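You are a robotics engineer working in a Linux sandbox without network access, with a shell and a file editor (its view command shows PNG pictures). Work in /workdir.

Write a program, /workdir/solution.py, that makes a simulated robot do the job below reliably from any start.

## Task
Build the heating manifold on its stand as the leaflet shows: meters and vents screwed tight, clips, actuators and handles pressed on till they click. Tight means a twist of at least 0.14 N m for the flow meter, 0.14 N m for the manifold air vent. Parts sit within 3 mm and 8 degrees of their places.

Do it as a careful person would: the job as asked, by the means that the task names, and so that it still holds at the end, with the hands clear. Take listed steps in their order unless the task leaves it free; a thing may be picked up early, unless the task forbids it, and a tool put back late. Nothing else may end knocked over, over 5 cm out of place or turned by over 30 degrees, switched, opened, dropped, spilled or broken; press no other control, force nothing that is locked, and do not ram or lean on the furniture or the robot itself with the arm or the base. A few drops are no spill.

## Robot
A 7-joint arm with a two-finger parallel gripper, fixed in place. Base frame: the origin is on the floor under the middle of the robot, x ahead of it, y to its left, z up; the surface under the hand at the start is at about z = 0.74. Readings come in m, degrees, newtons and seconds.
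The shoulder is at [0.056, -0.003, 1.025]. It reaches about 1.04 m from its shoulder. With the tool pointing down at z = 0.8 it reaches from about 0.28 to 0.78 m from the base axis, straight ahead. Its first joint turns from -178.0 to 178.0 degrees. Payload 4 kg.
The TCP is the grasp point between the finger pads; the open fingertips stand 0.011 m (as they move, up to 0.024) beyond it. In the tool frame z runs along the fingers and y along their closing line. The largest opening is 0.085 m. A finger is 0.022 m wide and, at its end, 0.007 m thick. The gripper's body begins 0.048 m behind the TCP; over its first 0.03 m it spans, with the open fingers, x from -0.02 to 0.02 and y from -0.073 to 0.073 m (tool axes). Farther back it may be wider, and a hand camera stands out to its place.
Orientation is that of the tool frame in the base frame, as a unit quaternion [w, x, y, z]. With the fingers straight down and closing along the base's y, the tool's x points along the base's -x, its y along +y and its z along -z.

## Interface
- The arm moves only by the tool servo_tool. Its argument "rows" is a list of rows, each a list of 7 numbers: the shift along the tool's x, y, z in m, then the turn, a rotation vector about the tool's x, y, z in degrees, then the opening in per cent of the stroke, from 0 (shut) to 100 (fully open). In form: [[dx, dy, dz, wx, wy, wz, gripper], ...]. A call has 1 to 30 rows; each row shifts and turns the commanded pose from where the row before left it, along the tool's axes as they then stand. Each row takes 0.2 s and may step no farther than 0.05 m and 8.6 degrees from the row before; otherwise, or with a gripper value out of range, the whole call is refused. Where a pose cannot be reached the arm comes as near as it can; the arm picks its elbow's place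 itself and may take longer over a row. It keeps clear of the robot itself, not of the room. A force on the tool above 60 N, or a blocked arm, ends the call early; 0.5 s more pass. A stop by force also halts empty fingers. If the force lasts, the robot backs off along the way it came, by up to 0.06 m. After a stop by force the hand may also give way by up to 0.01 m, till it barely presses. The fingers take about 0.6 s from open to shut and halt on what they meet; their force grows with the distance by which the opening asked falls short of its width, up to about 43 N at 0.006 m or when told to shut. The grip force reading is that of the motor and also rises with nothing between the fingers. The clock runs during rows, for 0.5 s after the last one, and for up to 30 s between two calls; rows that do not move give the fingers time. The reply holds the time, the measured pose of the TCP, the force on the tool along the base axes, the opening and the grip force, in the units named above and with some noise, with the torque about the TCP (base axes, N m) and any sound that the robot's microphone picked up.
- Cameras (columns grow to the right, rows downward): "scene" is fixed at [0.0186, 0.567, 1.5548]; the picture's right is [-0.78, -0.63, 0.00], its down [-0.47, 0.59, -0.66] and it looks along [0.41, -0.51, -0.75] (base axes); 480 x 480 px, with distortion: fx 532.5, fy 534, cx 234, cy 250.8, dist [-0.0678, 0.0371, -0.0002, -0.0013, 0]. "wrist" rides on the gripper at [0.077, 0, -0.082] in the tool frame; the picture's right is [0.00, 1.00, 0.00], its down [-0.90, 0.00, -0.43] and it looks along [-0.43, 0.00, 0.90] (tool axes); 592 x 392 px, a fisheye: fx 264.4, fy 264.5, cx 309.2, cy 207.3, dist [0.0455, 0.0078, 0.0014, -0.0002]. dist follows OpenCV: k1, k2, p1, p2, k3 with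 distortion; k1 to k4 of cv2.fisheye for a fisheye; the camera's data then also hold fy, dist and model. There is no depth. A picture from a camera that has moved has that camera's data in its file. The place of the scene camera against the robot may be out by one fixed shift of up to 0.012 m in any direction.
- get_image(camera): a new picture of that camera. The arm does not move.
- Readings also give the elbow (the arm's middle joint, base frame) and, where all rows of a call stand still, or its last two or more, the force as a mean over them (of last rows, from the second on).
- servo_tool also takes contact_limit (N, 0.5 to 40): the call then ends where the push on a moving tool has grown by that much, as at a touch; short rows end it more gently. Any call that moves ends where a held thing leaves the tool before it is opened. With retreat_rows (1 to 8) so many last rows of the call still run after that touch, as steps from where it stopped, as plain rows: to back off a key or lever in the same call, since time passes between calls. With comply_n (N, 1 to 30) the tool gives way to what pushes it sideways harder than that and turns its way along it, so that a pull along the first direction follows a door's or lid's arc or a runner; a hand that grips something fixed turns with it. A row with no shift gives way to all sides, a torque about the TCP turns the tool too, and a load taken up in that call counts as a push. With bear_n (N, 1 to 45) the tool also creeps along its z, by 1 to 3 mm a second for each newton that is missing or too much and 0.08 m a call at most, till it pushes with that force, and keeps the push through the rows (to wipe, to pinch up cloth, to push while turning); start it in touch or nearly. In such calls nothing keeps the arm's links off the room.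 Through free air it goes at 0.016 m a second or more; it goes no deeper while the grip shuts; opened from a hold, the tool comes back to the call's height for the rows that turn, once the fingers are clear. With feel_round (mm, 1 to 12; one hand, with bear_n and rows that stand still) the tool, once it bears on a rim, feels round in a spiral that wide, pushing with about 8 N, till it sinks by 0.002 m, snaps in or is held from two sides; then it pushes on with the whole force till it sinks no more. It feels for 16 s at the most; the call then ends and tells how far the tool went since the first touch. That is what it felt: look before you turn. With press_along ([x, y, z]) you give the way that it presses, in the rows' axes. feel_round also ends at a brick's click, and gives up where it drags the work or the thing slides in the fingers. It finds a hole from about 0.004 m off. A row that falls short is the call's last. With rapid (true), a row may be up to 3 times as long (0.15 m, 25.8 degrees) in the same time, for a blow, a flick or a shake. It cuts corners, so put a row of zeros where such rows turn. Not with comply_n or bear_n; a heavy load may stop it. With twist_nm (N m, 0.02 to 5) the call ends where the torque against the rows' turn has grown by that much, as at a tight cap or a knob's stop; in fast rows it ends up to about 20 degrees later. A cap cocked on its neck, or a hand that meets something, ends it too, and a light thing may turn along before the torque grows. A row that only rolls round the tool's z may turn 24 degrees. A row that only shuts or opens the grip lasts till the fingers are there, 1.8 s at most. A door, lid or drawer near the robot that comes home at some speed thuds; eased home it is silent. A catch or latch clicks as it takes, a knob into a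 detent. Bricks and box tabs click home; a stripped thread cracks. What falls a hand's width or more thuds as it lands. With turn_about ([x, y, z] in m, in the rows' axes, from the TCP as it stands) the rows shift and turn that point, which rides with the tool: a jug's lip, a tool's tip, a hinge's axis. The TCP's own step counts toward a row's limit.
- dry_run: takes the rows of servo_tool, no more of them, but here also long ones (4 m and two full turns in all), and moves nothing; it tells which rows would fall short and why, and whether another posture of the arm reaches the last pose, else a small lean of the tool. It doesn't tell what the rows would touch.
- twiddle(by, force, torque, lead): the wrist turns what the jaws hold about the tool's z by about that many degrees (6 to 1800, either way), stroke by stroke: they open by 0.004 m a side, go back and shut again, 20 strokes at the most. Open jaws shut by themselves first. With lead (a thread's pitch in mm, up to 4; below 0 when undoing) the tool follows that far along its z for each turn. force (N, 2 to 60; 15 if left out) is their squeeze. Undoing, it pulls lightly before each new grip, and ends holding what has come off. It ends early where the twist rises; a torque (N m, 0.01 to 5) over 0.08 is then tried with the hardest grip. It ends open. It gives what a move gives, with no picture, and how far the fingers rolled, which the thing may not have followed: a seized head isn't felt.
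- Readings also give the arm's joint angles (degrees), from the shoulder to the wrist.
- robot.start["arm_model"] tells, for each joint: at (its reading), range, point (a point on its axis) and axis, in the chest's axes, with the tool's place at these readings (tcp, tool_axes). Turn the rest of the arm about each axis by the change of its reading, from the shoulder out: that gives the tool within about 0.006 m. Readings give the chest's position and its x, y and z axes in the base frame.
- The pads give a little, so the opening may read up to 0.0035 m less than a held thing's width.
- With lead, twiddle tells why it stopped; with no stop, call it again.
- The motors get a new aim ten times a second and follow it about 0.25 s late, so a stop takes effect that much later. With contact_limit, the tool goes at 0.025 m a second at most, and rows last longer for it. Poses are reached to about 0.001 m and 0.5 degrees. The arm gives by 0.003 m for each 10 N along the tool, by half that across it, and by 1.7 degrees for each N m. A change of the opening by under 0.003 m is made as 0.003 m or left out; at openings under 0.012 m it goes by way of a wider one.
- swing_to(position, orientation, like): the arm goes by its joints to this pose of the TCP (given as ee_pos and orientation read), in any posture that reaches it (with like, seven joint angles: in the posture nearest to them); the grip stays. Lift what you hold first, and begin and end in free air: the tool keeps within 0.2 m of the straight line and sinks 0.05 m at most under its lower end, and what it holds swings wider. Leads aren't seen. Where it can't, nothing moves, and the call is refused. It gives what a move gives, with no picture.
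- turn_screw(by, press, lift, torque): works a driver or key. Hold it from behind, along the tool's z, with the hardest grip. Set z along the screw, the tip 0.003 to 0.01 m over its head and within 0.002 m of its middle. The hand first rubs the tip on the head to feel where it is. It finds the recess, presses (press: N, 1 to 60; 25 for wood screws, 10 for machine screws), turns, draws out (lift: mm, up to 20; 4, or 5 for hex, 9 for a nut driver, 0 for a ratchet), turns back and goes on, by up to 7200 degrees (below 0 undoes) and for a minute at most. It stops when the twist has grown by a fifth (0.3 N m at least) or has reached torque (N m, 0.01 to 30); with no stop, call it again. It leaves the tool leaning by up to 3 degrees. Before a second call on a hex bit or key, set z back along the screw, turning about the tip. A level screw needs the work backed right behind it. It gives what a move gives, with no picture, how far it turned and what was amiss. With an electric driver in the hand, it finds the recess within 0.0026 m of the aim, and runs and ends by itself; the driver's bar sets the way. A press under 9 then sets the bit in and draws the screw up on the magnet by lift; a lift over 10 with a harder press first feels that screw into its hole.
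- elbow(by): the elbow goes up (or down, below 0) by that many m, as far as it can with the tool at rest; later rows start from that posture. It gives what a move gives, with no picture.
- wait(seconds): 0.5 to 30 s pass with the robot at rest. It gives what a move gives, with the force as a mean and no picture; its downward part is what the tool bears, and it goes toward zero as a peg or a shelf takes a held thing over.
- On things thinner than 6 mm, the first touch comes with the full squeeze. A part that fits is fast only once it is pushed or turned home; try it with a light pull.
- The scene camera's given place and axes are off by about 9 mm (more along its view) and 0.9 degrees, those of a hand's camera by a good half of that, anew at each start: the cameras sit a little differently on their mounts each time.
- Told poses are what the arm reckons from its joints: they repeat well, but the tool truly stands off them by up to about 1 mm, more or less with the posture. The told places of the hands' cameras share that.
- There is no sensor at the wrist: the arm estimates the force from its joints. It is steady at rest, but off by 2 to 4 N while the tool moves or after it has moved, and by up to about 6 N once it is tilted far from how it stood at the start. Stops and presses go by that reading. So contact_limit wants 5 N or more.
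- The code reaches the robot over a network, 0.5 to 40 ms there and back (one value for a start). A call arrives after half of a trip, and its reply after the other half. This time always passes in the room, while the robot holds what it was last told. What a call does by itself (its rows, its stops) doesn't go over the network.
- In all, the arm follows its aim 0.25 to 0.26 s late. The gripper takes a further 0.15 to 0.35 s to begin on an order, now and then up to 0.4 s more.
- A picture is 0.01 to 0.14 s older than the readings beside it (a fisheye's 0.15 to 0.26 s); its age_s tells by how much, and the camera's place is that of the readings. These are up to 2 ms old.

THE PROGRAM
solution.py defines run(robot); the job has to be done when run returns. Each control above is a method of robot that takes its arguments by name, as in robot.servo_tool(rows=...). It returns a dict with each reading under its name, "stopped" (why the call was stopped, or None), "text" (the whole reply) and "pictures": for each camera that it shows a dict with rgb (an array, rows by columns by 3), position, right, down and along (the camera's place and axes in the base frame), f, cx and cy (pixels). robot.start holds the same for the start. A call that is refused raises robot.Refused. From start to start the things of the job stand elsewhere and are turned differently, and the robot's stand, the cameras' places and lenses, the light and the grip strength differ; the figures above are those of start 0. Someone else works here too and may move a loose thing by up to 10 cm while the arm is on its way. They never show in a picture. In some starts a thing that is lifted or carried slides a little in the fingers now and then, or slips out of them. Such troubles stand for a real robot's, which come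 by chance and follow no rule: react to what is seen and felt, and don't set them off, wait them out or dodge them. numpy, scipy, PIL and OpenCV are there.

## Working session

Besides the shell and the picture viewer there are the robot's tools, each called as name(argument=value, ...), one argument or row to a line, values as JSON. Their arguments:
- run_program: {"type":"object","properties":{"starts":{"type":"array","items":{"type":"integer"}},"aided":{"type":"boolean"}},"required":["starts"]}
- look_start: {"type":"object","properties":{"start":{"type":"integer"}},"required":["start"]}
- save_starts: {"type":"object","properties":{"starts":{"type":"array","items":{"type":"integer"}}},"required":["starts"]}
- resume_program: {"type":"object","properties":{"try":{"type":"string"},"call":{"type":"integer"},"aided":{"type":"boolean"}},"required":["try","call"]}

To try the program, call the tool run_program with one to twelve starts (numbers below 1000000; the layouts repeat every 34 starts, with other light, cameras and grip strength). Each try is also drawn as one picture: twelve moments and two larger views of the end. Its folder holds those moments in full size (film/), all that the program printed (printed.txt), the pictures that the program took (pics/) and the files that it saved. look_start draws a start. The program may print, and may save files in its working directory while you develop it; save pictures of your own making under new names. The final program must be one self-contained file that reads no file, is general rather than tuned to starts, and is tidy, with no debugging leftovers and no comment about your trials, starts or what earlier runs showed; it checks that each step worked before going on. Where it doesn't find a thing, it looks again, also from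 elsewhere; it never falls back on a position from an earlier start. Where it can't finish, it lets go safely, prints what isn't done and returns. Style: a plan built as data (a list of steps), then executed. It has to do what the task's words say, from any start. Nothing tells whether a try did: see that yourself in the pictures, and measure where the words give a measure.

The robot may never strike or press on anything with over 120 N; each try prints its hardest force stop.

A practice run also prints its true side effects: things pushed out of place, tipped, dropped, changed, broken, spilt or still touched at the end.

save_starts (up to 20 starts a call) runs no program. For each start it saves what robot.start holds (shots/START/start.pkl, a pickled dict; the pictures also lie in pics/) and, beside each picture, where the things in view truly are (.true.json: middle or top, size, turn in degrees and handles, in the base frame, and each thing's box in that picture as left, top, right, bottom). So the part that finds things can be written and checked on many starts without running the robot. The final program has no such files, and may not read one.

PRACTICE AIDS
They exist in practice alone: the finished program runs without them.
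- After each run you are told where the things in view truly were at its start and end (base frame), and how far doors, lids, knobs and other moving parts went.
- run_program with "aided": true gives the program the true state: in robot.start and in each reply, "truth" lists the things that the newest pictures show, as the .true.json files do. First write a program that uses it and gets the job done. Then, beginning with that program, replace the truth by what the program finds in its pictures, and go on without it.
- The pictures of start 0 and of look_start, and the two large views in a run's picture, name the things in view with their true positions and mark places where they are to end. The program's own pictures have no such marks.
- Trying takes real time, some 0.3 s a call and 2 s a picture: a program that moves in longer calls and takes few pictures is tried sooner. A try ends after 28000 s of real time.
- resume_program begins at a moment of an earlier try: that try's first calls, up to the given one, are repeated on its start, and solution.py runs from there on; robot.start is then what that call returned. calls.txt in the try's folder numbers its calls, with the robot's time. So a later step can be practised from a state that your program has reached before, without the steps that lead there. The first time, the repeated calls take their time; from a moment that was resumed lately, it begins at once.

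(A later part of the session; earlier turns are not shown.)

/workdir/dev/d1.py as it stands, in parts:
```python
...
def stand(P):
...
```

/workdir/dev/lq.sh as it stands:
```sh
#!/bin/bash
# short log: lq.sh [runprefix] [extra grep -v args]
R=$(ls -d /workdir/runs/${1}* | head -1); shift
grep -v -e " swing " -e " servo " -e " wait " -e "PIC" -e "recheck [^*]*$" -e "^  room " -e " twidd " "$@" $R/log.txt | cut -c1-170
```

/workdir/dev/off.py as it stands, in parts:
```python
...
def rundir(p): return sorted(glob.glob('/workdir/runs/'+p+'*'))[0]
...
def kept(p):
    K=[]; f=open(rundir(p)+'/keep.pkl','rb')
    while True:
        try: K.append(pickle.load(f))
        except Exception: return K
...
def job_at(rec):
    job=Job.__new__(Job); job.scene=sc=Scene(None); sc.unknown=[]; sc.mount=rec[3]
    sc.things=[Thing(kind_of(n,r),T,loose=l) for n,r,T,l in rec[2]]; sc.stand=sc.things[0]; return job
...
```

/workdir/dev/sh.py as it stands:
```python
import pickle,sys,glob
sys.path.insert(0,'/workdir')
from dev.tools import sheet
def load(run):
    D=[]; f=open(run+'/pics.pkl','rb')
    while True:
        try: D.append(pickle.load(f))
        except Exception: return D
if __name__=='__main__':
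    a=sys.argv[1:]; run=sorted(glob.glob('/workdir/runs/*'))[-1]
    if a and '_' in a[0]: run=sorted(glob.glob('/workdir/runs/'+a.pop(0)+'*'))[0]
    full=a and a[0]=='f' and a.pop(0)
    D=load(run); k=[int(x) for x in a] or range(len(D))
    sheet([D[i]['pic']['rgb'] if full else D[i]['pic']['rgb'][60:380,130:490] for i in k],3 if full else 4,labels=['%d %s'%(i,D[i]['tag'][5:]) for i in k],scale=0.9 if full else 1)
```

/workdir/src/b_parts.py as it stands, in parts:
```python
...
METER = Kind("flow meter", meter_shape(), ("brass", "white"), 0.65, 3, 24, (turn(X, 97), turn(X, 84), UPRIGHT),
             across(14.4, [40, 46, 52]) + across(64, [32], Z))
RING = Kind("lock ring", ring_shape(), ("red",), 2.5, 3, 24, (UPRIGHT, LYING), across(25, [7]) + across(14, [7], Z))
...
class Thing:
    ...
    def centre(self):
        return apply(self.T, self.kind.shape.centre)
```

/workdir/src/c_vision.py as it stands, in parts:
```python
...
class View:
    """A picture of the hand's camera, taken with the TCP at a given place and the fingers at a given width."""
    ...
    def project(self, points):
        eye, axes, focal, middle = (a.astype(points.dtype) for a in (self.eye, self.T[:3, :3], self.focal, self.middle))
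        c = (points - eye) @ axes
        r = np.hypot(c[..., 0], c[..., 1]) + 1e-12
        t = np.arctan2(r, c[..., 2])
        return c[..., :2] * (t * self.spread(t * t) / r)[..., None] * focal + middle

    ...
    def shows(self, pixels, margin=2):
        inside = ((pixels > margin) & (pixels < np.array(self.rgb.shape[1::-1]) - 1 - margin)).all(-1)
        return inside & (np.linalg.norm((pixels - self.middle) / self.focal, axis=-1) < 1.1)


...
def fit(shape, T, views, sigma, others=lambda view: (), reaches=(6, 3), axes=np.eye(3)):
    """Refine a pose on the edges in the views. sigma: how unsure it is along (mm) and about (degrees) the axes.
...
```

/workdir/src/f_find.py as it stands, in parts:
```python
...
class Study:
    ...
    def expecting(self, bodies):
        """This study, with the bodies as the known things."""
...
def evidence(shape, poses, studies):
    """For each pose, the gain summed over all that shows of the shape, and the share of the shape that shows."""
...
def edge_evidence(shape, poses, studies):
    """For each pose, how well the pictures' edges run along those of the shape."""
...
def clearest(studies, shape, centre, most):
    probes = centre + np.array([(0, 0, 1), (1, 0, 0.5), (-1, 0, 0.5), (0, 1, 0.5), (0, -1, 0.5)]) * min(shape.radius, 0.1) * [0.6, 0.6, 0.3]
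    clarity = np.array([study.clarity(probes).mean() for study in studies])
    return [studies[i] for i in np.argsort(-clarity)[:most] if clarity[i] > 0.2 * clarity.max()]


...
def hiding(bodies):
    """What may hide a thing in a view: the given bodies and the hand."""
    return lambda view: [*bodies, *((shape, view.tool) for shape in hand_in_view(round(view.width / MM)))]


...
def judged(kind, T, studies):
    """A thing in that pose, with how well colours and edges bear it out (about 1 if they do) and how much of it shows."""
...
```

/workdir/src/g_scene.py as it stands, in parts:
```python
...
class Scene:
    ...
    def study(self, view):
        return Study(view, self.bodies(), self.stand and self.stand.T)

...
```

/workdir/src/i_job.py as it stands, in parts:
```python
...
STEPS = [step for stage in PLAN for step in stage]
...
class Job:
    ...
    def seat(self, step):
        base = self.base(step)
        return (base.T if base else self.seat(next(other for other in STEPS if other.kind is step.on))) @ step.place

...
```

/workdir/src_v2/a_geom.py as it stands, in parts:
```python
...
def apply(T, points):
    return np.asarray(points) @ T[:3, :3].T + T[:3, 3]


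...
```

View /workdir/tmp/m.png

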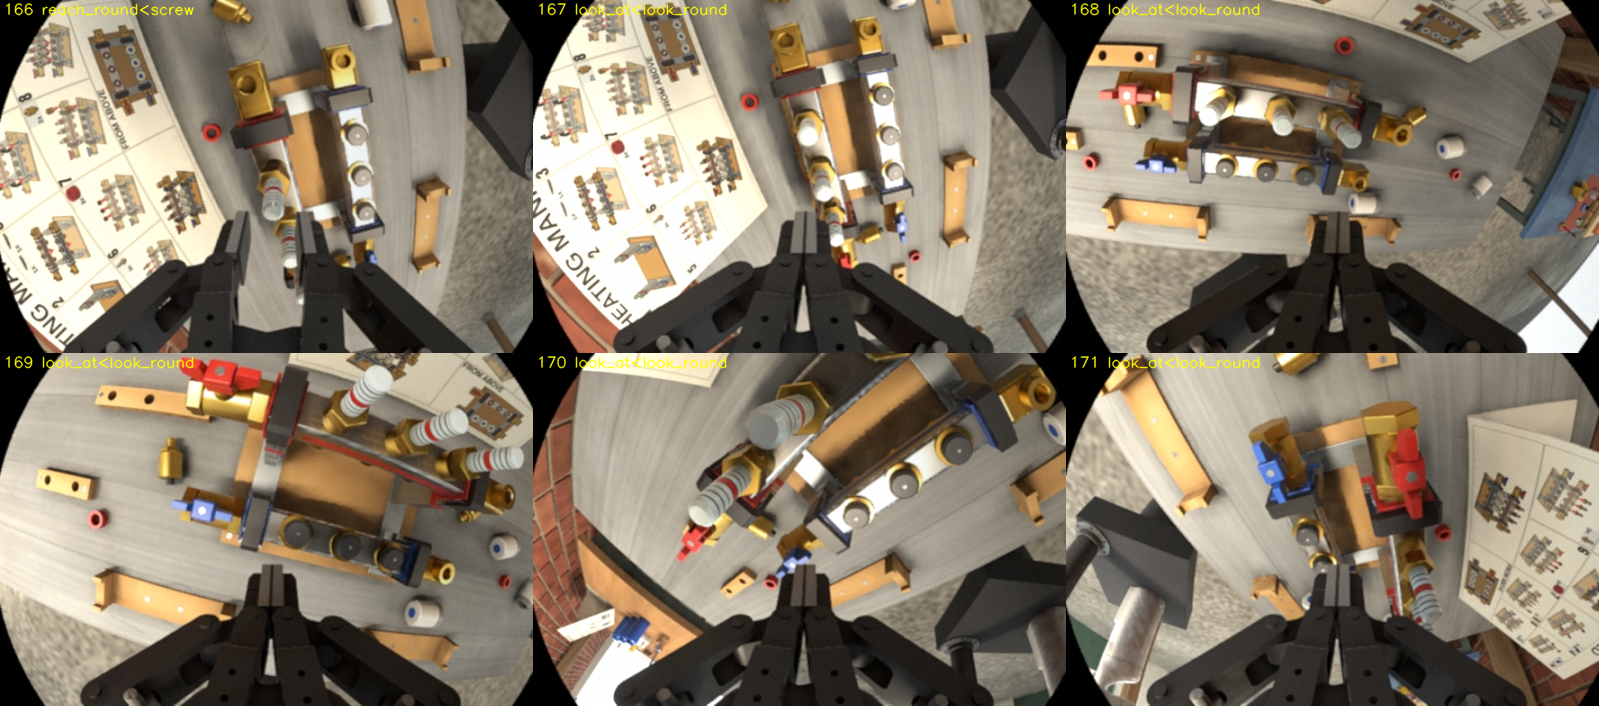

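```bash
cd /workdir && cat > dev/seat.py <<'EOF'
from dev.off import *
import collections
res=collections.defaultdict(list)
for run in sys.argv[1:]:
    D=load(rundir(run)); K=[k for k in kept(run) if k[1]=='scene']
    for a,b in zip(K,K[1:]+[None]):
        if len(a[4])<2: continue
        job=job_at(a); sc=job.scene; job.done={STEPS[i]:sc.things[j] for i,j in a[4].items()}
        if b: sc.mount=b[3]
        cur=[i for i in range(19) if i not in a[4]]
        curkind=STEPS[cur[0]].kind if cur else None
        idx=[i for i in range(a[0]+1,(b[0] if b else len(D))) if 'look_at' in D[i]['tag']][:30]
        V=[View(D[i]['pic'],D[i]['p'],D[i]['w'],sc.mount) for i in idx]
        V=[v for v in V if np.linalg.norm(v.eye-sc.stand.centre)<0.36 and v.shows(v.project(sc.stand.centre[None]))[0]]
        if len(V)<2: continue
        S=[sc.study(v) for v in V[:8]]
        for i,st in enumerate(STEPS[2:],2):
            if st.kind is curkind and i not in a[4]: continue
            if st.kind is METER and any(STEPS[j].kind is RING for j in a[4]): continue
            th=job.done.get(st); T=th.T if th else job.seat(st)
            bodies=sc.bodies(th)
            near=clearest([s.expecting(bodies) for s in S],st.kind.shape,apply(T,st.kind.shape.centre),5)
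            if len(near)<2: continue
            views=[s.view for s in near]
            T2,sup=fit(st.kind.shape,T,views,(1,1,2,1,1,3),hiding(bodies),(3,))
            (c,),(seen,)=evidence(st.kind.shape,T2[None],near); e=edge_evidence(st.kind.shape,T2[None],near)[0]
            if seen<1: continue
            res[st.kind.name,bool(th)].append((c/(seen+.25),e/(seen+.25),sup,seen,judged(st.kind,T2,near).sure))
for k in sorted(res):
    r=np.array(res[k]); print(k,len(r))
    for j,n in enumerate(('col','edge','sup','seen','sure')): print('    ',n,np.round(np.percentile(r[:,j],[0,10,50,90,100]),2))
EOF
time ./py -m dev.seat 032_start0 032_start2 032_start4 032_start5 032_start8 032_start9 032_start1
```

```text
('actuator', False) 58
     col [-2.4  -2.19 -1.96 -1.46 -1.03]
     edge [-0.08  0.03  0.12  0.2   0.22]
     sup [0.07 0.1  0.13 0.17 0.2 ]
     seen [1.28 1.77 3.54 4.89 5.09]
     sure [0. 0. 0. 0. 0.]
('air vent', False) 25
     col [-2.11 -2.02 -1.81 -1.39 -0.93]
     edge [0.09 0.1  0.15 0.2  0.22]
     sup [0.05 0.08 0.09 0.12 0.15]
     seen [1.78 2.11 2.94 4.91 4.96]
     sure [0. 0. 0. 0. 0.]
('air vent', True) 9
     col [0.22 0.51 0.83 1.13 1.17]
     edge [0.36 0.46 0.64 0.78 0.81]
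     sup [0.28 0.32 0.37 0.55 0.56]
     seen [1.25 1.34 1.55 3.41 4.72]
     sure [0.14 0.24 0.43 0.6  0.63]
('blue handle', False) 8
     col [-2.53 -2.46 -2.26 -2.09 -2.03]
     edge [-0.02 -0.01  0.02  0.07  0.09]
     sup [0.09 0.11 0.12 0.16 0.2 ]
     seen [2.03 3.56 4.36 4.51 4.51]
     sure [0. 0. 0. 0. 0.]
('blue handle', True) 13
     col [1.4  1.4  1.82 2.07 2.21]
     edge [0.54 0.56 0.67 0.81 0.85]
     sup [0.46 0.5  0.56 0.65 0.72]
     seen [1.19 1.34 1.76 4.06 4.45]
     sure [0.49 0.56 0.63 1.05 1.17]
('flow meter', False) 26
     col [-1.73 -1.67 -1.55 -1.28 -1.19]
     edge [0.01 0.06 0.17 0.26 0.53]
     sup [0.06 0.07 0.11 0.17 0.21]
     seen [1.18 1.66 3.1  3.77 3.98]
     sure [0. 0. 0. 0. 0.]
('flow meter', True) 2
     col [-0.06 -0.05  0.01  0.06  0.07]
     edge [0.64 0.65 0.69 0.73 0.74]
     sup [0.45 0.45 0.46 0.46 0.46]
     seen [3.38 3.45 3.74 4.02 4.1 ]
     sure [0.   0.01 0.03 0.06 0.07]
('lock ring', False) 38
     col [-2.7  -2.62 -2.34 -2.02 -1.52]
     edge [-0.18  0.02  0.15  0.45  0.76]
     sup [0.02 0.08 0.12 0.2  0.24]
     seen [1.7  2.03 3.33 4.33 4.95]
     sure [0. 0. 0. 0. 0.]
('lock ring', True) 13
     col [1.72 1.83 2.06 2.31 2.43]
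     edge [0.48 0.54 0.96 1.05 1.07]
     sup [0.32 0.36 0.54 0.65 0.67]
     seen [1.07 1.35 1.87 2.62 2.89]
     sure [0.35 0.46 0.73 0.95 0.99]
('red handle', False) 9
     col [-2.58 -2.52 -2.43 -2.05 -1.32]
     edge [-0.23 -0.07  0.07  0.1   0.13]
     sup [0.   0.06 0.11 0.15 0.15]
     seen [1.42 1.69 4.02 4.26 4.33]
     sure [0. 0. 0. 0. 0.]
('red handle', True) 4
     col [1.63 1.68 1.91 2.13 2.18]
     edge [0.67 0.67 0.72 0.78 0.8 ]
     sup [0.32 0.35 0.47 0.56 0.57]
     seen [1.9  2.05 3.   3.86 3.97]
     sure [0.76 0.76 0.81 1.01 1.08]
('saddle clip', True) 45
     col [-0.84 -0.45  0.12  0.52  0.73]
     edge [0.32 0.57 0.75 0.9  0.94]
     sup [0.06 0.34 0.43 0.57 0.62]
     seen [1.12 1.39 2.29 4.04 4.5 ]
     sure [0.07 0.2  0.66 1.02 1.29]
real	0m37.987s
user	0m37.194s
sys	0m0.772s
```

```bash
cd /workdir && grep -n -e "^  room" -e ASIDE -e PUSH -e CALIB -e "FIND flow meter" -e "recheck flow meter" -e "DONE" -e SETB runs/032_start8/log.txt | cut -c1-170 | head -70; cat runs/032_start8/printed.txt | tail -5
```

```text
27:CALIB 0.57 [-1.9 -1.2  2.6] [625.  100.  739.9] -89.99 wall 44 cpu 3
56:  FIND flow meter 3 [(1.37, 566, 287, 751), (1.29, 741, 482, 751), (1.08, 718, 174, 754), (0.0, 1044, 419, 757)]
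71:  room flow meter [-170.  -32.   15.] 0.3 1.0
72:  room flow meter [-94. 118.  11.] inf inf
73:  room blue handle [239.  16.   8.] 0.6 0.6
74:  room lock ring [ -94. -127.    0.] 0.6 0.6
75:  room lock ring [  -1. -193.    0.] 0.6 0.6
76:  room lock ring [-137.   51.    0.] inf inf
77:  room saddle clip [ 158. -100.    8.] 1.2 inf
87:ASIDE saddle clip [543. -56. 748.] [ 527. -140.  748.]
120:  room saddle clip [ -21. -134.    8.] 0.8 1.3
161:DONE return bar 0 resume 154 wall 341 cpu 59
169:  recheck flow meter  1.15 2.11 [0.1 0.3 0. ]
210:DONE flow bar 1 resume 198 wall 381 cpu 65
225:CALIB 0.41 [-1.4 -1.   3. ] [(array([-0.1, -0.1, -0. ]), -0.08), (array([-0.5,  0.5, -0. ]), -0.44), (array([-0.4,  0.4,  0. ]), -0.11)] wall 406 cpu 66
226:  room flow meter [-170.  -32.   15.] 0.7 0.9
227:  room flow meter [-94. 118.  11.] inf inf
228:  room blue handle [239.  17.   8.] 0.6 0.6
229:  room lock ring [ -94. -126.    0.] 0.6 0.6
230:  room lock ring [  -1. -193.    0.] 0.6 0.6
231:  room lock ring [-137.   51.    0.] inf inf
232:  room saddle clip [ -20. -134.    8.] 0.8 1.3
233:  room saddle clip [241. -98.   8.] 0.6 0.6
348:DONE saddle clip 2 resume 325 wall 518 cpu 73
432:DONE saddle clip 3 resume 404 wall 594 cpu 76
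443:  recheck flow meter  1.16 2.16 [-0.2  0.3  0. ]
549:DONE saddle clip 4 resume 515 wall 715 cpu 80
558:  recheck flow meter  1.22 0.96 [-0.3 -0.3 -0. ]
626:DONE saddle clip 5 resume 584 wall 787 cpu 83
712:DONE blue handle 6 resume 663 wall 872 cpu 86
827:DONE red handle 7 resume 771 wall 977 cpu 90
835:  recheck flow meter * 1.45 1.95 [-0.  -0.2  0. ]
874:SETBACK the flow meter is not where it was 
881:  recheck flow meter * 0.58 1.62 [-0.2 -0.5 -0.2]
934:DONE flow meter 8 resume 870 wall 1137 cpu 96
943:  recheck flow meter * 1.56 2.06 [-0.  -0.5 -0. ]
993:DONE flow meter 9 resume 923 wall 1258 cpu 98
1002:  recheck flow meter * 0.84 2.1 [ 0.5  0.2 -0. ]
1004:SETBACK no flow meter can be picked up 
1010:  recheck flow meter * 0.74 2.16 [-0.1 -0.1  0. ]
1012:SETBACK no flow meter can be picked up 
1018:  recheck flow meter * 0.81 2.16 [-0. -0.  0.]
1020:SETBACK no flow meter can be picked up 
1026:  recheck flow meter * 0.8 2.16 [-0.  0. -0.]
1028:SETBACK no flow meter can be picked up 
1034:  recheck flow meter * 0.79 2.16 [ 0.  0. -0.]
1036:SETBACK no flow meter can be picked up 
1042:  recheck flow meter * 0.83 2.16 [0. 0. 0.]
1044:SETBACK no flow meter can be picked up 
1050:  recheck flow meter * 0.8 2.16 [ 0.  0. -0.]
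1052:SETBACK no flow meter can be picked up 
1058:  recheck flow meter * 0.8 2.16 [-0. -0. -0.]
1060:SETBACK no flow meter can be picked up 
1066:  recheck flow meter * 0.83 2.16 [-0. -0.  0.]
1068:SETBACK no flow meter can be picked up 
1074:  recheck flow meter * 0.77 2.16 [ 0.   0.1 -0. ]
1076:SETBACK no flow meter can be picked up 
1082:  recheck flow meter * 0.8 2.16 [-0. -0.  0.]
1084:SETBACK no flow meter can be picked up 
1090:  recheck flow meter * 0.75 2.16 [-0. -0. -0.]
1092:SETBACK no flow meter can be picked up 
Setback: no flow meter can be picked up
Setback: no flow meter can be picked up
Setback: no flow meter can be picked up
Setback: no flow meter can be picked up
Not done: flow meter, lock ring, lock ring, lock ring, air vent, air vent, actuator, actuator, actuator
```

```bash
cd /workdir && sed -n 994,1004p runs/032_start8/log.txt | cut -c1-150; ./py dev/sh.py 032_start8 f 5 6 7 8 9 10
```

```text
925 servo order<hold<jaws 1591.4 [670.3  99.4 990.6] F [1.4, 1.7, 0.4] w 0.0 31.1
926 swing swing<travel<look_at 1593.2 [708.8 136.1 999.7] F [1.0, 0.8, 1.1] q [12, 56, 17, 25, -22, 100, -142] w 0.0 31.3
927 swing swing<travel<look_at 1594.7 [744.  140.9 985.1] F [0.4, 1.1, 1.7] q [4, 65, 1, 10, -19, 103, -158] w 0.0 31.5
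928 servo order<move<travel 1596.2 [744.  141.  905.1] F [-0.3, 1.6, 1.3] w 0.0 31.2
930 PIC 130 view<look_at<look_round
931 swing swing<travel<look_at 1598.0 [744.  141.  905.1] F [-0.3, 1.6, 1.3] q [4, 62, 1, 32, -19, 85, -152] w 0.0 31.3
933 PIC 131 view<look_at<look_round
  recheck holder  0.24 0.39 [1.2 0.2 0. ]
  recheck flow meter * 0.84 2.1 [ 0.5  0.2 -0. ]
  recheck lock ring  0.0 0.0 [0. 0. 0.]
SETBACK no flow meter can be picked up 
```

View /workdir/tmp/m.png

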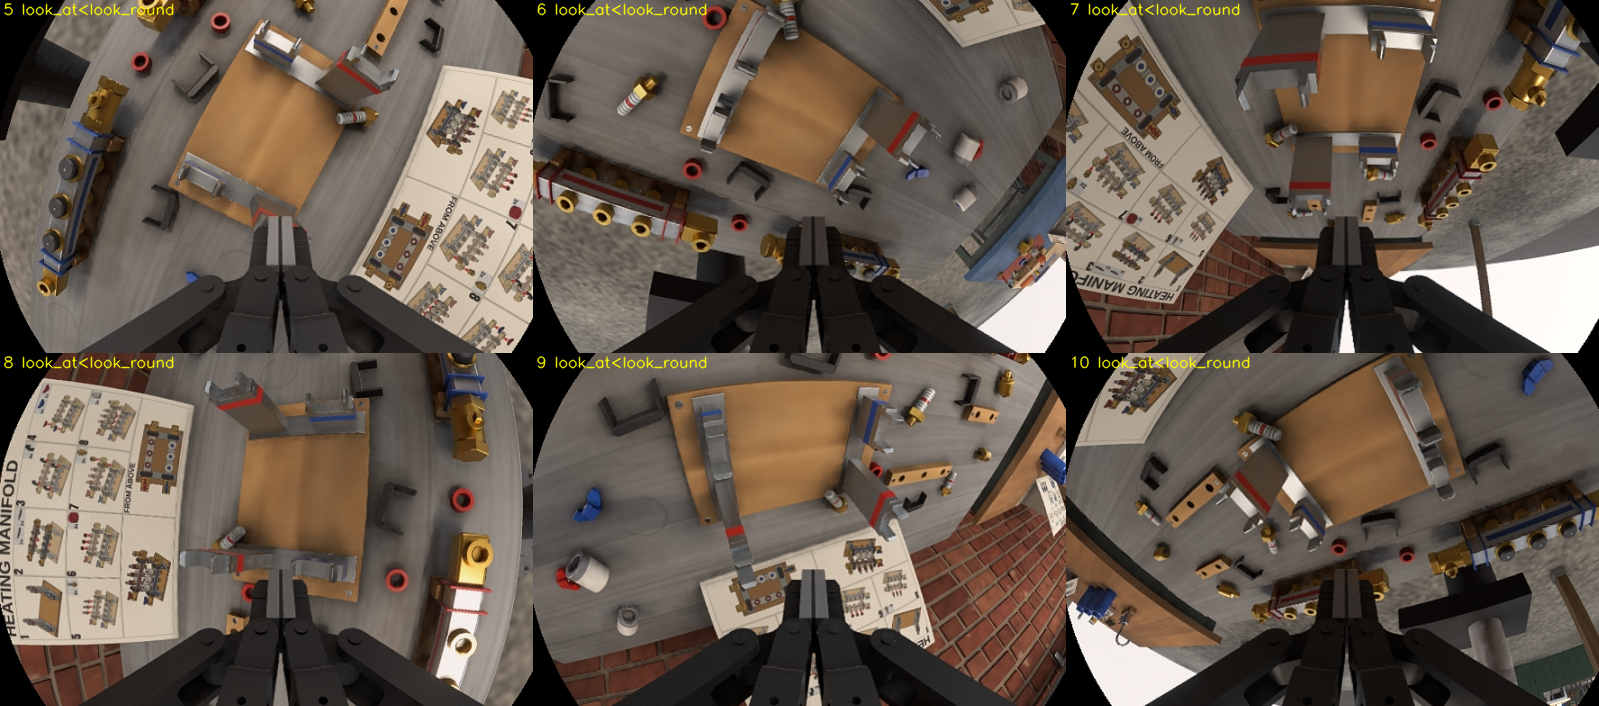

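```bash
cd /workdir && dev/lq.sh 032_start6 -e FIND -e refit | awk '/DONE flow bar/{p=1} p' | head -90 | cut -c1-140
```

```text
DONE flow bar 1 resume 172 wall 360 cpu 60
CALIB 0.37 [ 0.8  3.1 -5.8] [(array([ 0.1,  0. , -0. ]), 0.02), (array([-0.1,  0.8, -0. ]), -0.09), (array([-0.4,  0.6,  0. ]), 0.08)] wall 
  recheck saddle clip * 0.95 1.51 [-0.  -0.1  0. ]
MOVE saddle clip False cost 2.3 lean 0 0 w 0.01 [411. -17. 748.] [ 430. -429.  748.]
  hover saddle clip 0.43 0.53 [ 0.1 -0.3  0. ] 0.3
  inhand saddle clip 24 0.44
  set saddle clip True [ 0.9 -0.1 -0.9] [ 0.2 -1.4  1.4] 
MOVE saddle clip False cost 2.5 lean 39 50 w 0.051000000000000004 [ 445. -420.  748.] [ 445. -420.  740.]
  hover saddle clip 0.9 0.84 [-0.7 -0.3  0. ] 0.0
  inhand saddle clip 194 0.43
  set saddle clip True [-0.1 -0.1 -1. ] [-2.9 -1.1  0.3] 
MOVE saddle clip True cost 3.3 lean 0 0 w 0.051000000000000004 [ 445. -420.  758.] [481. -11. 796.]
  hover saddle clip 1.14 0.83 [-0.1 -0.  -0. ] 0.1
  inhand saddle clip 318 0.42
  set saddle clip True [-0.1 -0.4  1.7] [-1.9 -1.9  1.3] 
  press saddle clip [-0.1 -0.1 -1.3] [-3.8 -1.4 14.6] heard: snap
DONE saddle clip 2 resume 294 wall 484 cpu 68
  recheck saddle clip * 1.2 1.58 [ 0.1 -0.3  0. ]
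MOVE saddle clip False cost 3.9 lean 39 50 w 0.051000000000000004 [530. 284. 748.] [525. 380. 740.]
  hover saddle clip 0.6 0.84 [ 0.1 -0.4 -0. ] 0.0
  inhand saddle clip 274 0.47
  set saddle clip True [ 0.4  0.7 -0.5] [-6.  -1.6 -0.8] heard: snap
MOVE saddle clip True cost 3.3 lean 0 0 w 0.051000000000000004 [525. 380. 758.] [ 481. -187.  796.]
  hover saddle clip 1.1 0.83 [ 0.4  0.7 -0. ] 0.2
  inhand saddle clip 263 0.49
  set saddle clip True [-0.4  0.1  1.7] [-0.2 -1.2  1.3] 
  press saddle clip [ 0.1 -0.8 -1.2] [-4.1  0.9 20.2] heard: snap
DONE saddle clip 3 resume 377 wall 563 cpu 72
  recheck saddle clip * 0.9 1.63 [ 0.2 -0.3  0. ]
MOVE saddle clip False cost 4.1 lean 34 55 w 0.051000000000000004 [361. 307. 748.] [525. 380. 740.]
  hover saddle clip 0.72 0.85 [-0.2 -0.5  0. ] 0.0
  inhand saddle clip 256 0.25 SLID 0.53 [1.2 0.  2.3] -0.5
  set saddle clip True [ 0.6  0.1 -0.7] [-1.2 -3.   2.3] heard: snap
MOVE saddle clip True cost 1.3 lean 0 0 w 0.051000000000000004 [525. 380. 758.] [570. -11. 851.]
  hover saddle clip 1.16 0.82 [ 0.3 -0.6 -0. ] 0.3
SETBACK the held thing left the tool; the commanded pose is now the measured one 
  searched saddle clip [[-521.0, 74.0, 8.0, 90]]
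  recheck saddle clip * 0.93 1.57 [ 0.1  0.  -0. ]
MOVE saddle clip False cost 3.1 lean 39 50 w 0.051000000000000004 [598. 421. 748.] [525. 380. 740.]
  hover saddle clip 1.3 0.85 [ 0.1  0.2 -0. ] 0.2
SETBACK the held thing left the tool; the commanded pose is now the measured one 
  searched saddle clip [[-664.0, -179.0, 26.0, 89]]
  recheck saddle clip * 1.63 1.5 [-0.7 -0.3  0. ]
PUSH saddle clip [ 731. -368.  748.] [-30.   0.   0.] 35
  recheck saddle clip * 0.0 1.46 [ 3.8 -2.9 -0. ]
  recheck saddle clip * 1.71 1.52 [ 0.1  0.2 -0. ]
MOVE saddle clip False cost 4.2 lean 34 55 w 0.051000000000000004 [ 717. -367.  748.] [ 525. -380.  740.]
  hover saddle clip 1.78 0.85 [ 0.4 -0.4 -0. ] 0.3
SETBACK the held thing left the tool; the commanded pose is now the measured one 
  searched saddle clip [[264.0, 185.0, 8.0, 90]]
  recheck saddle clip * 1.25 1.65 [-0.1  0.1 -0. ]
MOVE saddle clip False cost 8.0 lean 34 55 w 0.051000000000000004 [ 710. -364.  748.] [ 485. -420.  740.]
  hover saddle clip 1.79 0.84 [ 0.9 -0.6  0. ] 0.3
  inhand saddle clip 276 0.08 SLID 0.56 [ 1.3 -0.   1.2] -1.8
  set saddle clip True [ 0.2 -0.2  0.5] [-6.8 -2.4 -2.6] heard: snapheard: thud
MOVE saddle clip True cost 1.3 lean 0 0 w 0.051000000000000004 [ 485. -420.  758.] [570. -11. 851.]
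  hover saddle clip 0.57 0.83 [-0.4  0.6 -0. ] 0.1
  inhand saddle clip 345 0.17 SLID 0.62 [0.1 0.  2.8] 0.1
  set saddle clip True [-0.2 -0.1  1.6] [-0.1 -0.5  1.3] 
  press saddle clip [ 0.1 -0.1 -1.3] [-11.6  -1.2  40.2] heard: snap
DONE saddle clip 4 resume 617 wall 824 cpu 92
  recheck saddle clip * 0.01 2.01 [ 1.3  2.1 -0.5]
  seated? saddle clip 0.0
  searched saddle clip [[-622.0, 95.0, 18.0, 180]]
  recheck saddle clip * 1.38 1.56 [-0.6 -0.5  0. ]
  recheck saddle clip * 1.37 1.57 [ 0.  -0.1  0. ]
ASIDE saddle clip [619. 522. 758.] [525. 380. 776.]
  hover saddle clip 1.22 0.65 [ 0.5 -0.4  0. ] 0.1
  inhand saddle clip 377 0.61
  set saddle clip True [ 0.3  0.1 -0.1] [ 0.2 -2.   2.4] heard: snap
  recheck saddle clip * 1.48 1.49 [ 0.4  0.5 -0.1]
PUSH saddle clip [525. 381. 758.] [ -0. -30.   0.] 17
  recheck saddle clip * 1.47 1.57 [-2.3  6.5 -0. ]
PUSH saddle clip [523. 358. 758.] [-15.  26.   0.] 17
  recheck saddle clip * 0.0 1.76 [-6.9  0.7 -0. ]
  recheck saddle clip * 1.63 1.64 [-0.1 -0.  -0. ]
  recheck air vent * 1.13 2.03 [ 0.1  0.7 -0. ]
ASIDE air vent [428. 323. 754.] [379. 235. 754.]
  hover air vent 0.94 1.12 [ 0.4 -1.5 -0. ] 0.2
  inhand air vent 303 0.54
  set air vent True [0.  0.4 0.2] [-1.1  0.   1.1] heard: snap
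SETBACK no saddle clip can be picked up 
  recheck saddle clip * 1.02 1.65 [-0.3 -0.4  0. ]
PUSH saddle clip [512. 373. 758.] [ 15. -26.   0.] 18
  recheck saddle clip * 0.01 1.75 [4.1 0.5 0. ]
  recheck saddle clip * 1.45 1.64 [ 0.  -0.1  0. ]
PUSH saddle clip [524. 359. 758.] [ 15. -26.   0.] 17
  recheck saddle clip * 0.02 1.76 [ 2.8 -2.4  0. ]
  recheck saddle clip * 1.39 1.65 [0.2 0.  0. ]
  recheck saddle clip * 1.1 1.65 [ 0.2  0.1 -0. ]
```

```bash
cd /workdir && dev/lq.sh 032_start7 -e refit -e inhand -e "  set " | awk '/LEAF/{p=1} p' | head -130 | cut -c1-160
```

```text
LEAF [(0.83, array([ 53., 206.]))] wall 103 cpu 10
  FIND return bar 1 [(0.71, 336, -138, 784), (0, 450, 81, 788)]
  FIND flow bar 1 [(1.39, 450, 80, 786)]
  FIND holder 1 [(0.92, 595, 311, 748), (0.37, 346, 232, 748)]
  FIND cradle 2 [(3.4, 335, 235, 759), (0.0, 461, 382, 759)]
  FIND holder 1 [(0.59, 465, 426, 748), (0.0, 638, 217, 748)]
  FIND actuator 3 [(1.32, 678, 111, 760), (1.08, 549, -122, 760), (0.82, 658, -333, 760), (0.0, 461, 170, 773)]
  FIND air vent 2 [(1.07, 660, 197, 754), (0.91, 421, 449, 754), (0.0, 636, -66, 754)]
  FIND flow meter 3 [(1.26, 643, 362, 751), (1.16, 453, 186, 754), (1.09, 630, -56, 754), (0.0, 460, 443, 762)]
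  FIND blue handle 1 [(0.84, 613, -411, 748)]
  FIND red handle 1 [(1.1, 592, -250, 748), (0.19, 569, 424, 748)]
  FIND lock ring 3 [(1.37, 570, 426, 747), (1.15, 277, 248, 747), (1.11, 539, 189, 747)]
  FIND saddle clip 4 [(1.95, 496, 560, 748), (1.85, 623, -172, 748), (1.7, 425, -216, 748), (1.61, 462, 270, 748), (0.04, 358, -40, 755)]
  recheck flow meter * 1.0 1.98 [-0.   0.2 -0. ]
  FIND cradle 1 []
ASIDE flow meter [453. 186. 754.] [ 513. -294.  755.]
  hover flow meter 1.56 1.07 [ 0.4 -0.9  0. ] 0.3
  recheck lock ring * 1.17 1.92 [-0.2 -0.3  0. ]
  FIND cradle 1 []
ASIDE lock ring [539. 189. 747.] [364. 530. 740.]
  hover lock ring 1.11 0.87 [-0.1  0.7  0. ] 0.0
  recheck return bar * 0.93 2.12 [-0.2  0.1 -1.1]
  FIND cradle 1 [(2.69, 336, -145, 759)]
SETBACK no return bar can be picked up 
  recheck return bar * 2.02 2.11 [-0.3 -0.2  0.3]
SETBACK no return bar can be picked up 
  recheck return bar * 1.82 2.12 [ 0.4 -0.  -0.6]
SETBACK no return bar can be picked up 
  recheck return bar * 1.93 2.1 [-0.5  0.2  0.5]
SETBACK no return bar can be picked up 
  recheck return bar * 2.04 1.77 [ 0.6 -0.2  0.1]
SETBACK no return bar can be picked up 
  recheck return bar * 2.45 1.98 [0.1 0.1 0.1]
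SETBACK no return bar can be picked up 
  recheck flow bar * 0.93 1.77 [-0.2  0.  -0.6]
MOVE flow bar True cost 1.1 lean 0 0 w 0.032 [450.  80. 785.] [570.  50. 862.]
  hover flow bar 1.47 0.5 [-0.8 -0.4  0. ] 0.1
DONE flow bar 1 resume 214 wall 422 cpu 70
  recheck return bar * 2.34 2.06 [-0.6 -0.1 -0.9]
MOVE return bar True cost 1.3 lean 0 0 w 0.032 [ 335. -138.  783.] [480.  50. 807.]
  hover return bar 2.14 0.75 [0.2 0.3 0. ] 0.1
SETBACK the return bar has slipped out 
  FIND return bar 1 [(0.8, 335, -137, 783), (0.0, 118, -185, 784)]
  FIND cradle 1 [(1.21, 335, -145, 759)]
  searched return bar [[187.0, -190.0, 43.0, 0]]
  recheck return bar * 2.15 1.99 [ 0.3  0.3 -0.4]
MOVE return bar True cost 1.3 lean 0 0 w 0.032 [ 336. -137.  783.] [480.  50. 807.]
  hover return bar 2.25 0.75 [-0.3  0.   0. ] 0.0
DONE return bar 0 resume 284 wall 486 cpu 76
CALIB 0.45 [ 2.3 -2.2 -9. ] [(array([ 0.1, -0.1, -0. ]), -0.1), (array([-0.9, -0.1,  0. ]), -0.06), (array([ 0.2,  0.6, -0. ]), -0.2)] wall 512 cpu 77
  recheck saddle clip * 1.04 1.51 [ 0.3 -0.1 -0. ]
MOVE saddle clip False cost 2.4 lean 49 40 w 0.051000000000000004 [462. 270. 748.] [485. 290. 740.]
  hover saddle clip 0.44 0.65 [ 0.2 -0.3  0. ] 1.7
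MOVE saddle clip True cost 3.1 lean 0 0 w 0.051000000000000004 [485. 290. 758.] [481. 138. 796.]
  hover saddle clip 0.97 0.82 [ 0.6  1.1 -0. ] 0.0
  grip saddle clip 0.49 0.65 0.5
  press saddle clip [ 0.3  0.2 -1.4] [-6.7 -1.  16.8] heard: snap
DONE saddle clip 2 resume 380 wall 588 cpu 82
  recheck saddle clip * 1.57 1.53 [-0.4 -0.3 -0. ]
MOVE saddle clip False cost 0.9 lean 0 0 w 0.051000000000000004 [ 425. -216.  748.] [ 430. -239.  748.]
  hover saddle clip 0.83 0.79 [-0.3 -0.1  0. ] 0.4
MOVE saddle clip False cost 2.8 lean 44 45 w 0.051000000000000004 [ 445. -230.  748.] [ 405. -390.  740.]
  hover saddle clip 0.67 0.59 [0.5 0.1 0. ] 0.1
MOVE saddle clip True cost 3.2 lean 0 0 w 0.051000000000000004 [ 405. -390.  758.] [481. -38. 796.]
  hover saddle clip 1.44 0.82 [ 0.5  0.7 -0. ] 0.0
  press saddle clip [-0.7 -0.1 -1.5] [-8.   1.8 16.2] heard: snap
DONE saddle clip 3 resume 482 wall 690 cpu 87
  recheck saddle clip * 1.18 1.57 [-0.6  0.2 -0. ]
MOVE saddle clip False cost 1.5 lean 25 25 w 0.051000000000000004 [ 623. -172.  748.] [ 494. -205.  748.]
  hover saddle clip 1.93 0.76 [0.1 0.3 0. ] 0.1
MOVE saddle clip False cost 8.0 lean 34 55 w 0.051000000000000004 [ 485. -190.  748.] [ 485. -190.  740.]
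  hover saddle clip 1.31 0.84 [ 0.7 -0.8 -0. ] 0.1
SETBACK the held thing left the tool; the commanded pose is now the measured one 
  FIND saddle clip 1 [(0.11, 490, -61, 809), (0.05, 229, -86, 758)]
  FIND saddle clip 1 [(0.03, 183, -115, 763), (0.03, 569, -82, 758)]
  FIND saddle clip 1 [(0.24, 620, 64, 762), (0.21, 624, -11, 769)]
  FIND saddle clip 1 [(0.36, 621, 90, 757), (0.19, 623, 75, 768)]
  FIND saddle clip 1 [(0.1, 620, 84, 754), (0.06, 621, 51, 755)]
  seated? saddle clip 0.0
  FIND saddle clip 1 [(0.09, 613, -20, 777), (0.04, 615, 76, 764)]
  FIND saddle clip 1 [(0.08, 616, -54, 759), (0.05, 617, 109, 756)]
  FIND saddle clip 1 [(0.13, 614, -12, 774), (0.12, 615, 63, 768)]
  FIND saddle clip 1 [(0.04, 617, 64, 764), (0.02, 604, 127, 759)]
  FIND saddle clip 1 [(0.03, 477, -28, 844), (0.01, 531, -83, 758)]
  searched saddle clip []
  recheck saddle clip * 1.27 1.42 [-0.1 -0.3 -0. ]
  FIND saddle clip 1 [(0.07, 532, 753, 763), (0.06, 673, 742, 758)]
MOVE saddle clip False cost 1.4 lean 5 5 w 0.051000000000000004 [496. 559. 748.] [470. 281. 748.]
  hover saddle clip 0.73 0.76 [-0.4 -0.3  0. ] 0.1
MOVE saddle clip False cost 6.3 lean 34 55 w 0.051000000000000004 [485. 290. 748.] [485. 290. 740.]
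  hover saddle clip 1.43 0.84 [-1.1 -0.4 -0. ] 0.0
MOVE saddle clip True cost 1.2 lean 0 0 w 0.051000000000000004 [485. 290. 758.] [571. 139. 851.]
  hover saddle clip 1.16 0.82 [ 0.1  0.1 -0. ] 0.0
  press saddle clip [ 0.4 -0.2 -1.4] [-11.6  -4.1  32.3] heard: snap
DONE saddle clip 4 resume 710 wall 1062 cpu 151
  seated? saddle clip 0.0
  FIND saddle clip 1 [(0.1, 615, 81, 766), (0.06, 613, -23, 776)]
  FIND saddle clip 1 [(0.04, 617, -52, 756), (0.01, 617, 106, 756)]
  FIND saddle clip 1 [(0.14, 613, -4, 776), (0.1, 615, 105, 767)]
  FIND saddle clip 1 [(0.03, 614, -4, 777), (0.03, 617, 80, 755)]
  FIND saddle clip 1 [(0.03, 477, -29, 845), (0.01, 530, -83, 758)]
  FIND saddle clip 1 [(0.14, 619, 66, 763), (0.1, 498, -49, 792)]
  FIND saddle clip 1 [(0.1, 620, 69, 762), (0.05, 628, -22, 758)]
  FIND saddle clip 1 [(0.04, 619, 11, 758), (0.03, 628, -26, 758)]
  FIND saddle clip 1 [(0.2, 619, 66, 759), (0.07, 619, -68, 775)]
  FIND saddle clip 1 [(0.35, 621, 58, 760), (0.15, 623, -14, 770)]
  FIND saddle clip 1 [(0.22, 620, 82, 754), (0.09, 618, -46, 758)]
  searched saddle clip []
SETBACK no saddle clip is found 
  seated? saddle clip 0.0
  FIND saddle clip 1 [(0.09, 613, -19, 777), (0.02, 613, -60, 778)]
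  FIND saddle clip 1 [(0.1, 617, -51, 756), (0.03, 616, -12, 762)]
  FIND saddle clip 1 [(0.03, 616, 81, 760), (0.03, 617, -52, 756)]
  FIND saddle clip 1 [(0.11, 615, 64, 768), (0.0, 526, 150, 760)]
  FIND saddle clip 1 [(0.05, 617, 63, 765), (0.0, 526, 150, 760)]
  FIND saddle clip 1 [(0.03, 476, -27, 841), (0.02, 486, 138, 851)]
  FIND saddle clip 1 [(0.21, 624, 69, 763), (0.15, 616, -7, 770)]
  FIND saddle clip 1 [(0.06, 621, 83, 754), (0.04, 586, -104, 748)]
  FIND saddle clip 1 [(0.21, 619, 66, 760), (0.14, 619, 1, 760)]
  FIND saddle clip 1 [(0.44, 621, 76, 761), (0.09, 624, -15, 768)]
  FIND saddle clip 1 [(0.26, 620, 80, 755), (0.06, 626, -27, 762)]
  searched saddle clip []
SETBACK no saddle clip is found 
  seated? saddle clip 0.0
  FIND saddle clip 1 [(0.17, 613, 75, 778), (0.05, 615, -46, 761)]
  FIND saddle clip 1 [(0.04, 617, 82, 756), (0.03, 629, -33, 758)]
  FIND saddle clip 1 [(0.09, 611, 53, 778), (0.05, 605, 123, 775)]
  FIND saddle clip 1 [(0.07, 617, 77, 758), (0.01, 609, -13, 758)]
  FIND saddle clip 1 [(0.01, 484, 104, 842), (0.01, 476, 60, 854)]
  FIND saddle clip 1 [(0.17, 616, -7, 772), (0.16, 584, -72, 761)]
```

```bash
cd /workdir && grep -B9 -A8 "SETBACK the held" runs/032_start7/log.txt | cut -c1-200; echo; grep -B5 -A2 "SETBACK the held" runs/032_start6/log.txt | cut -c1-200; cat dev/slips.py dev/tr.py
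```

```text
526 servo order<hold<reach_round 825.0 [ 482.3 -183.7  765.4] F [-2.2, 0.6, -2.0] w 0.0627 0.0
527 servo order<hold<jaws 826.8 [ 482.3 -183.6  765.5] F [-2.3, 0.5, -2.0] w 0.0513 46.5
528 servo order<hold<pick 827.7 [ 482.3 -183.6  765.5] F [-2.2, 0.5, -1.9] w 0.0513 46.6
530 PIC 94 view<pick<shift_thing
531 servo order<move<pick 830.2 [ 481.9 -183.6  780.2] F [-2.5, -1.7, -2.5] w 0.0513 46.5
532 servo order<move<rise 831.5 [ 481.9 -183.3  820.5] F [-1.5, -1.0, -3.8] w 0.0513 47.1
533 swing swing<travel<carry 836.1 [ 287.  -249.6  860.7] F [-0.4, 1.5, 0.2] q [-31, 33, -1, 108, 22, 62, 93] w 0.0513 46.3
534 swing swing<travel<carry 838.5 [ 344.3 -169.9  880.7] F [-2.3, 0.7, 2.3] q [-44, 36, -1, 98, -13, 76, 117] w 0.0513 46.6
535 swing swing<travel<carry 840.0 [ 379.2 -163.5  875.1] F [1.2, -0.5, 1.0] q [-47, 40, -1, 96, -23, 76, 125] w 0.0045 2.7 heard: thud stopped: the held thing left the tool; the commanded pose is now
SETBACK the held thing left the tool; the commanded pose is now the measured one 
536 swing swing<travel<look_at 841.7 [ 379.  -242.   896.8] F [-0.2, 0.1, 1.6] q [-48, 31, -2, 97, -13, 66, 143] w 0.0 37.7 heard: thud
538 PIC 95 view<look_at<look_round
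539 swing swing<travel<look_at 845.0 [ 430.4 -148.1  906.6] F [-1.0, 2.3, 0.3] q [-11, 28, 0, 100, 16, 63, 122] w 0.0 37.6
541 PIC 96 view<look_at<look_round
  recheck cradle  4.05 2.92 [-0.3 -0.  -0. ]
  FIND saddle clip 1 [(0.11, 490, -61, 809), (0.05, 229, -86, 758)]
542 swing swing<travel<look_at 852.0 [ 496.9 -118.7  916.6] F [-0.9, 0.7, 2.3] q [-20, 38, 0, 80, -8, 79, 83] w 0.0 37.6
544 PIC 97 view<look_at<take_stock

434 servo order<hold<pick 676.7 [524.9 379.2 782.5] F [-1.1, -0.7, 2.3] w 0.0508 45.5
436 PIC 71 view<pick<set_on
437 servo order<move<pick 679.3 [524.9 379.5 797.5] F [0.5, -0.3, -1.9] w 0.0508 46.1
438 servo order<move<rise 680.6 [524.6 378.9 837.1] F [-0.3, -1.0, -1.6] w 0.0508 45.6
439 swing swing<travel<carry 682.9 [582.2 241.  906.2] F [0.1, -1.9, 0.8] q [24, 43, -2, 70, 1, 68, 44] w 0.034 3.0 heard: thud stopped: the held thing left the tool; the commanded pose is now the mea
SETBACK the held thing left the tool; the commanded pose is now the measured one 
440 swing swing<travel<look_at 684.0 [569.3 218.1 912.8] F [0.5, 1.1, -0.2] q [23, 39, 0, 74, 0, 66, 37] w 0.0 32.7
442 PIC 72 view<look_at<look_round
--
470 PIC 78 view<pick<shift_thing
471 servo order<move<pick 726.5 [595.8 405.8 779.4] F [0.1, -2.8, -1.0] w 0.0508 45.4
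472 servo order<move<rise 727.8 [596.  405.9 819.5] F [0.1, -1.5, -0.6] w 0.0508 46.1
473 swing swing<travel<carry 731.3 [555.2 345.4 843. ] F [0.6, -3.9, -0.1] q [34, 38, -1, 103, -5, 10, -69] w 0.0508 45.3
474 swing swing<travel<carry 734.3 [530.8 376.1 835.9] F [-1.5, -1.9, -1.1] q [56, 39, 18, 107, -18, 4, -30] w 0.0024 2.8 stopped: the held thing left the tool; the commanded pose is now the measured 
SETBACK the held thing left the tool; the commanded pose is now the measured one 
475 swing swing<travel<look_at 736.3 [471.  325.9 897. ] F [0.6, -0.8, 0.3] q [37, 27, 1, 104, -6, 31, -2] w 0.0 35.1
477 PIC 79 view<look_at<look_round
--
524 PIC 89 view<pick<shift_thing
525 servo order<move<pick 817.3 [ 706.4 -359.3  780.7] F [-4.0, -0.4, -3.5] w 0.0508 45.4
526 servo order<move<rise 818.6 [ 706.1 -358.7  820.5] F [-4.2, -1.3, -2.6] w 0.0508 45.1
527 servo order<move<travel 819.8 [ 706.  -358.6  860.1] F [-4.0, -1.3, -3.0] w 0.0508 45.3
528 swing swing<travel<carry 821.1 [ 674.3 -377.3  851.9] F [-3.1, -0.9, -2.5] q [-29, 48, 0, 78, 15, 26, 152] w 0.0192 2.9 stopped: the held thing left the tool; the commanded pose is now the measure
SETBACK the held thing left the tool; the commanded pose is now the measured one 
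529 swing swing<travel<look_at 825.5 [ 599.  -390.4  897.6] F [-0.6, -0.5, -1.0] q [-42, 46, 0, 68, -14, 53, 79] w 0.0 35.6
531 PIC 90 view<look_at<look_round
import sys,glob,re,collections
C=collections.Counter()
for r in sorted(sum([glob.glob('/workdir/runs/'+p+'*') for p in sys.argv[1:]],[])):
    try: Ls=open(r+'/log.txt').read().split('\n')
    except Exception: continue
    cur=None;n=0;out=[];t0=0;t=0;pos=''
    for l in Ls:
        m=re.match(r'\d+ \w+ (\S+) ([\d.]+) \[([^\]]*)\]',l)
        if m:
            t=float(m[2]); pos=m[3]
            if 'move<pick' in m[1] or 'rise<pick' in m[1] and t-t0>6: t0=t
        m=re.match(r'(MOVE|ASIDE) (\w+ ?[a-z]*) (True|False)?',l)
        if m: cur=m[2].strip(); last=m[3]; n+=1; C[cur]+=1
        if l.startswith('SETBACK') and ('slipped' in l or 'left the tool' in l): out.append('%s%s#%d +%.0fs z%d'%(cur,'*'*(last=='True'),n,t-t0,float(pos.split()[2])))
    if n: print(r.split('/')[-1],n,out)
print(C)
from dev.off import *
# tr.py RUN name from to : truth of named things per picture
D=load(rundir(sys.argv[1])); last=None
for i,d in enumerate(D):
    if int(sys.argv[3])<=i<=int(sys.argv[4]):
        t=[(np.int32(np.round(np.array(x['centre'])*1000)).tolist(),x.get('yaw'),x.get('tilt')) for x in (d['truth'] or []) if sys.argv[2] in x['name']]
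        if t!=last and t: print(i,d['tag'],np.round(d['p']*1000),t); last=t
```

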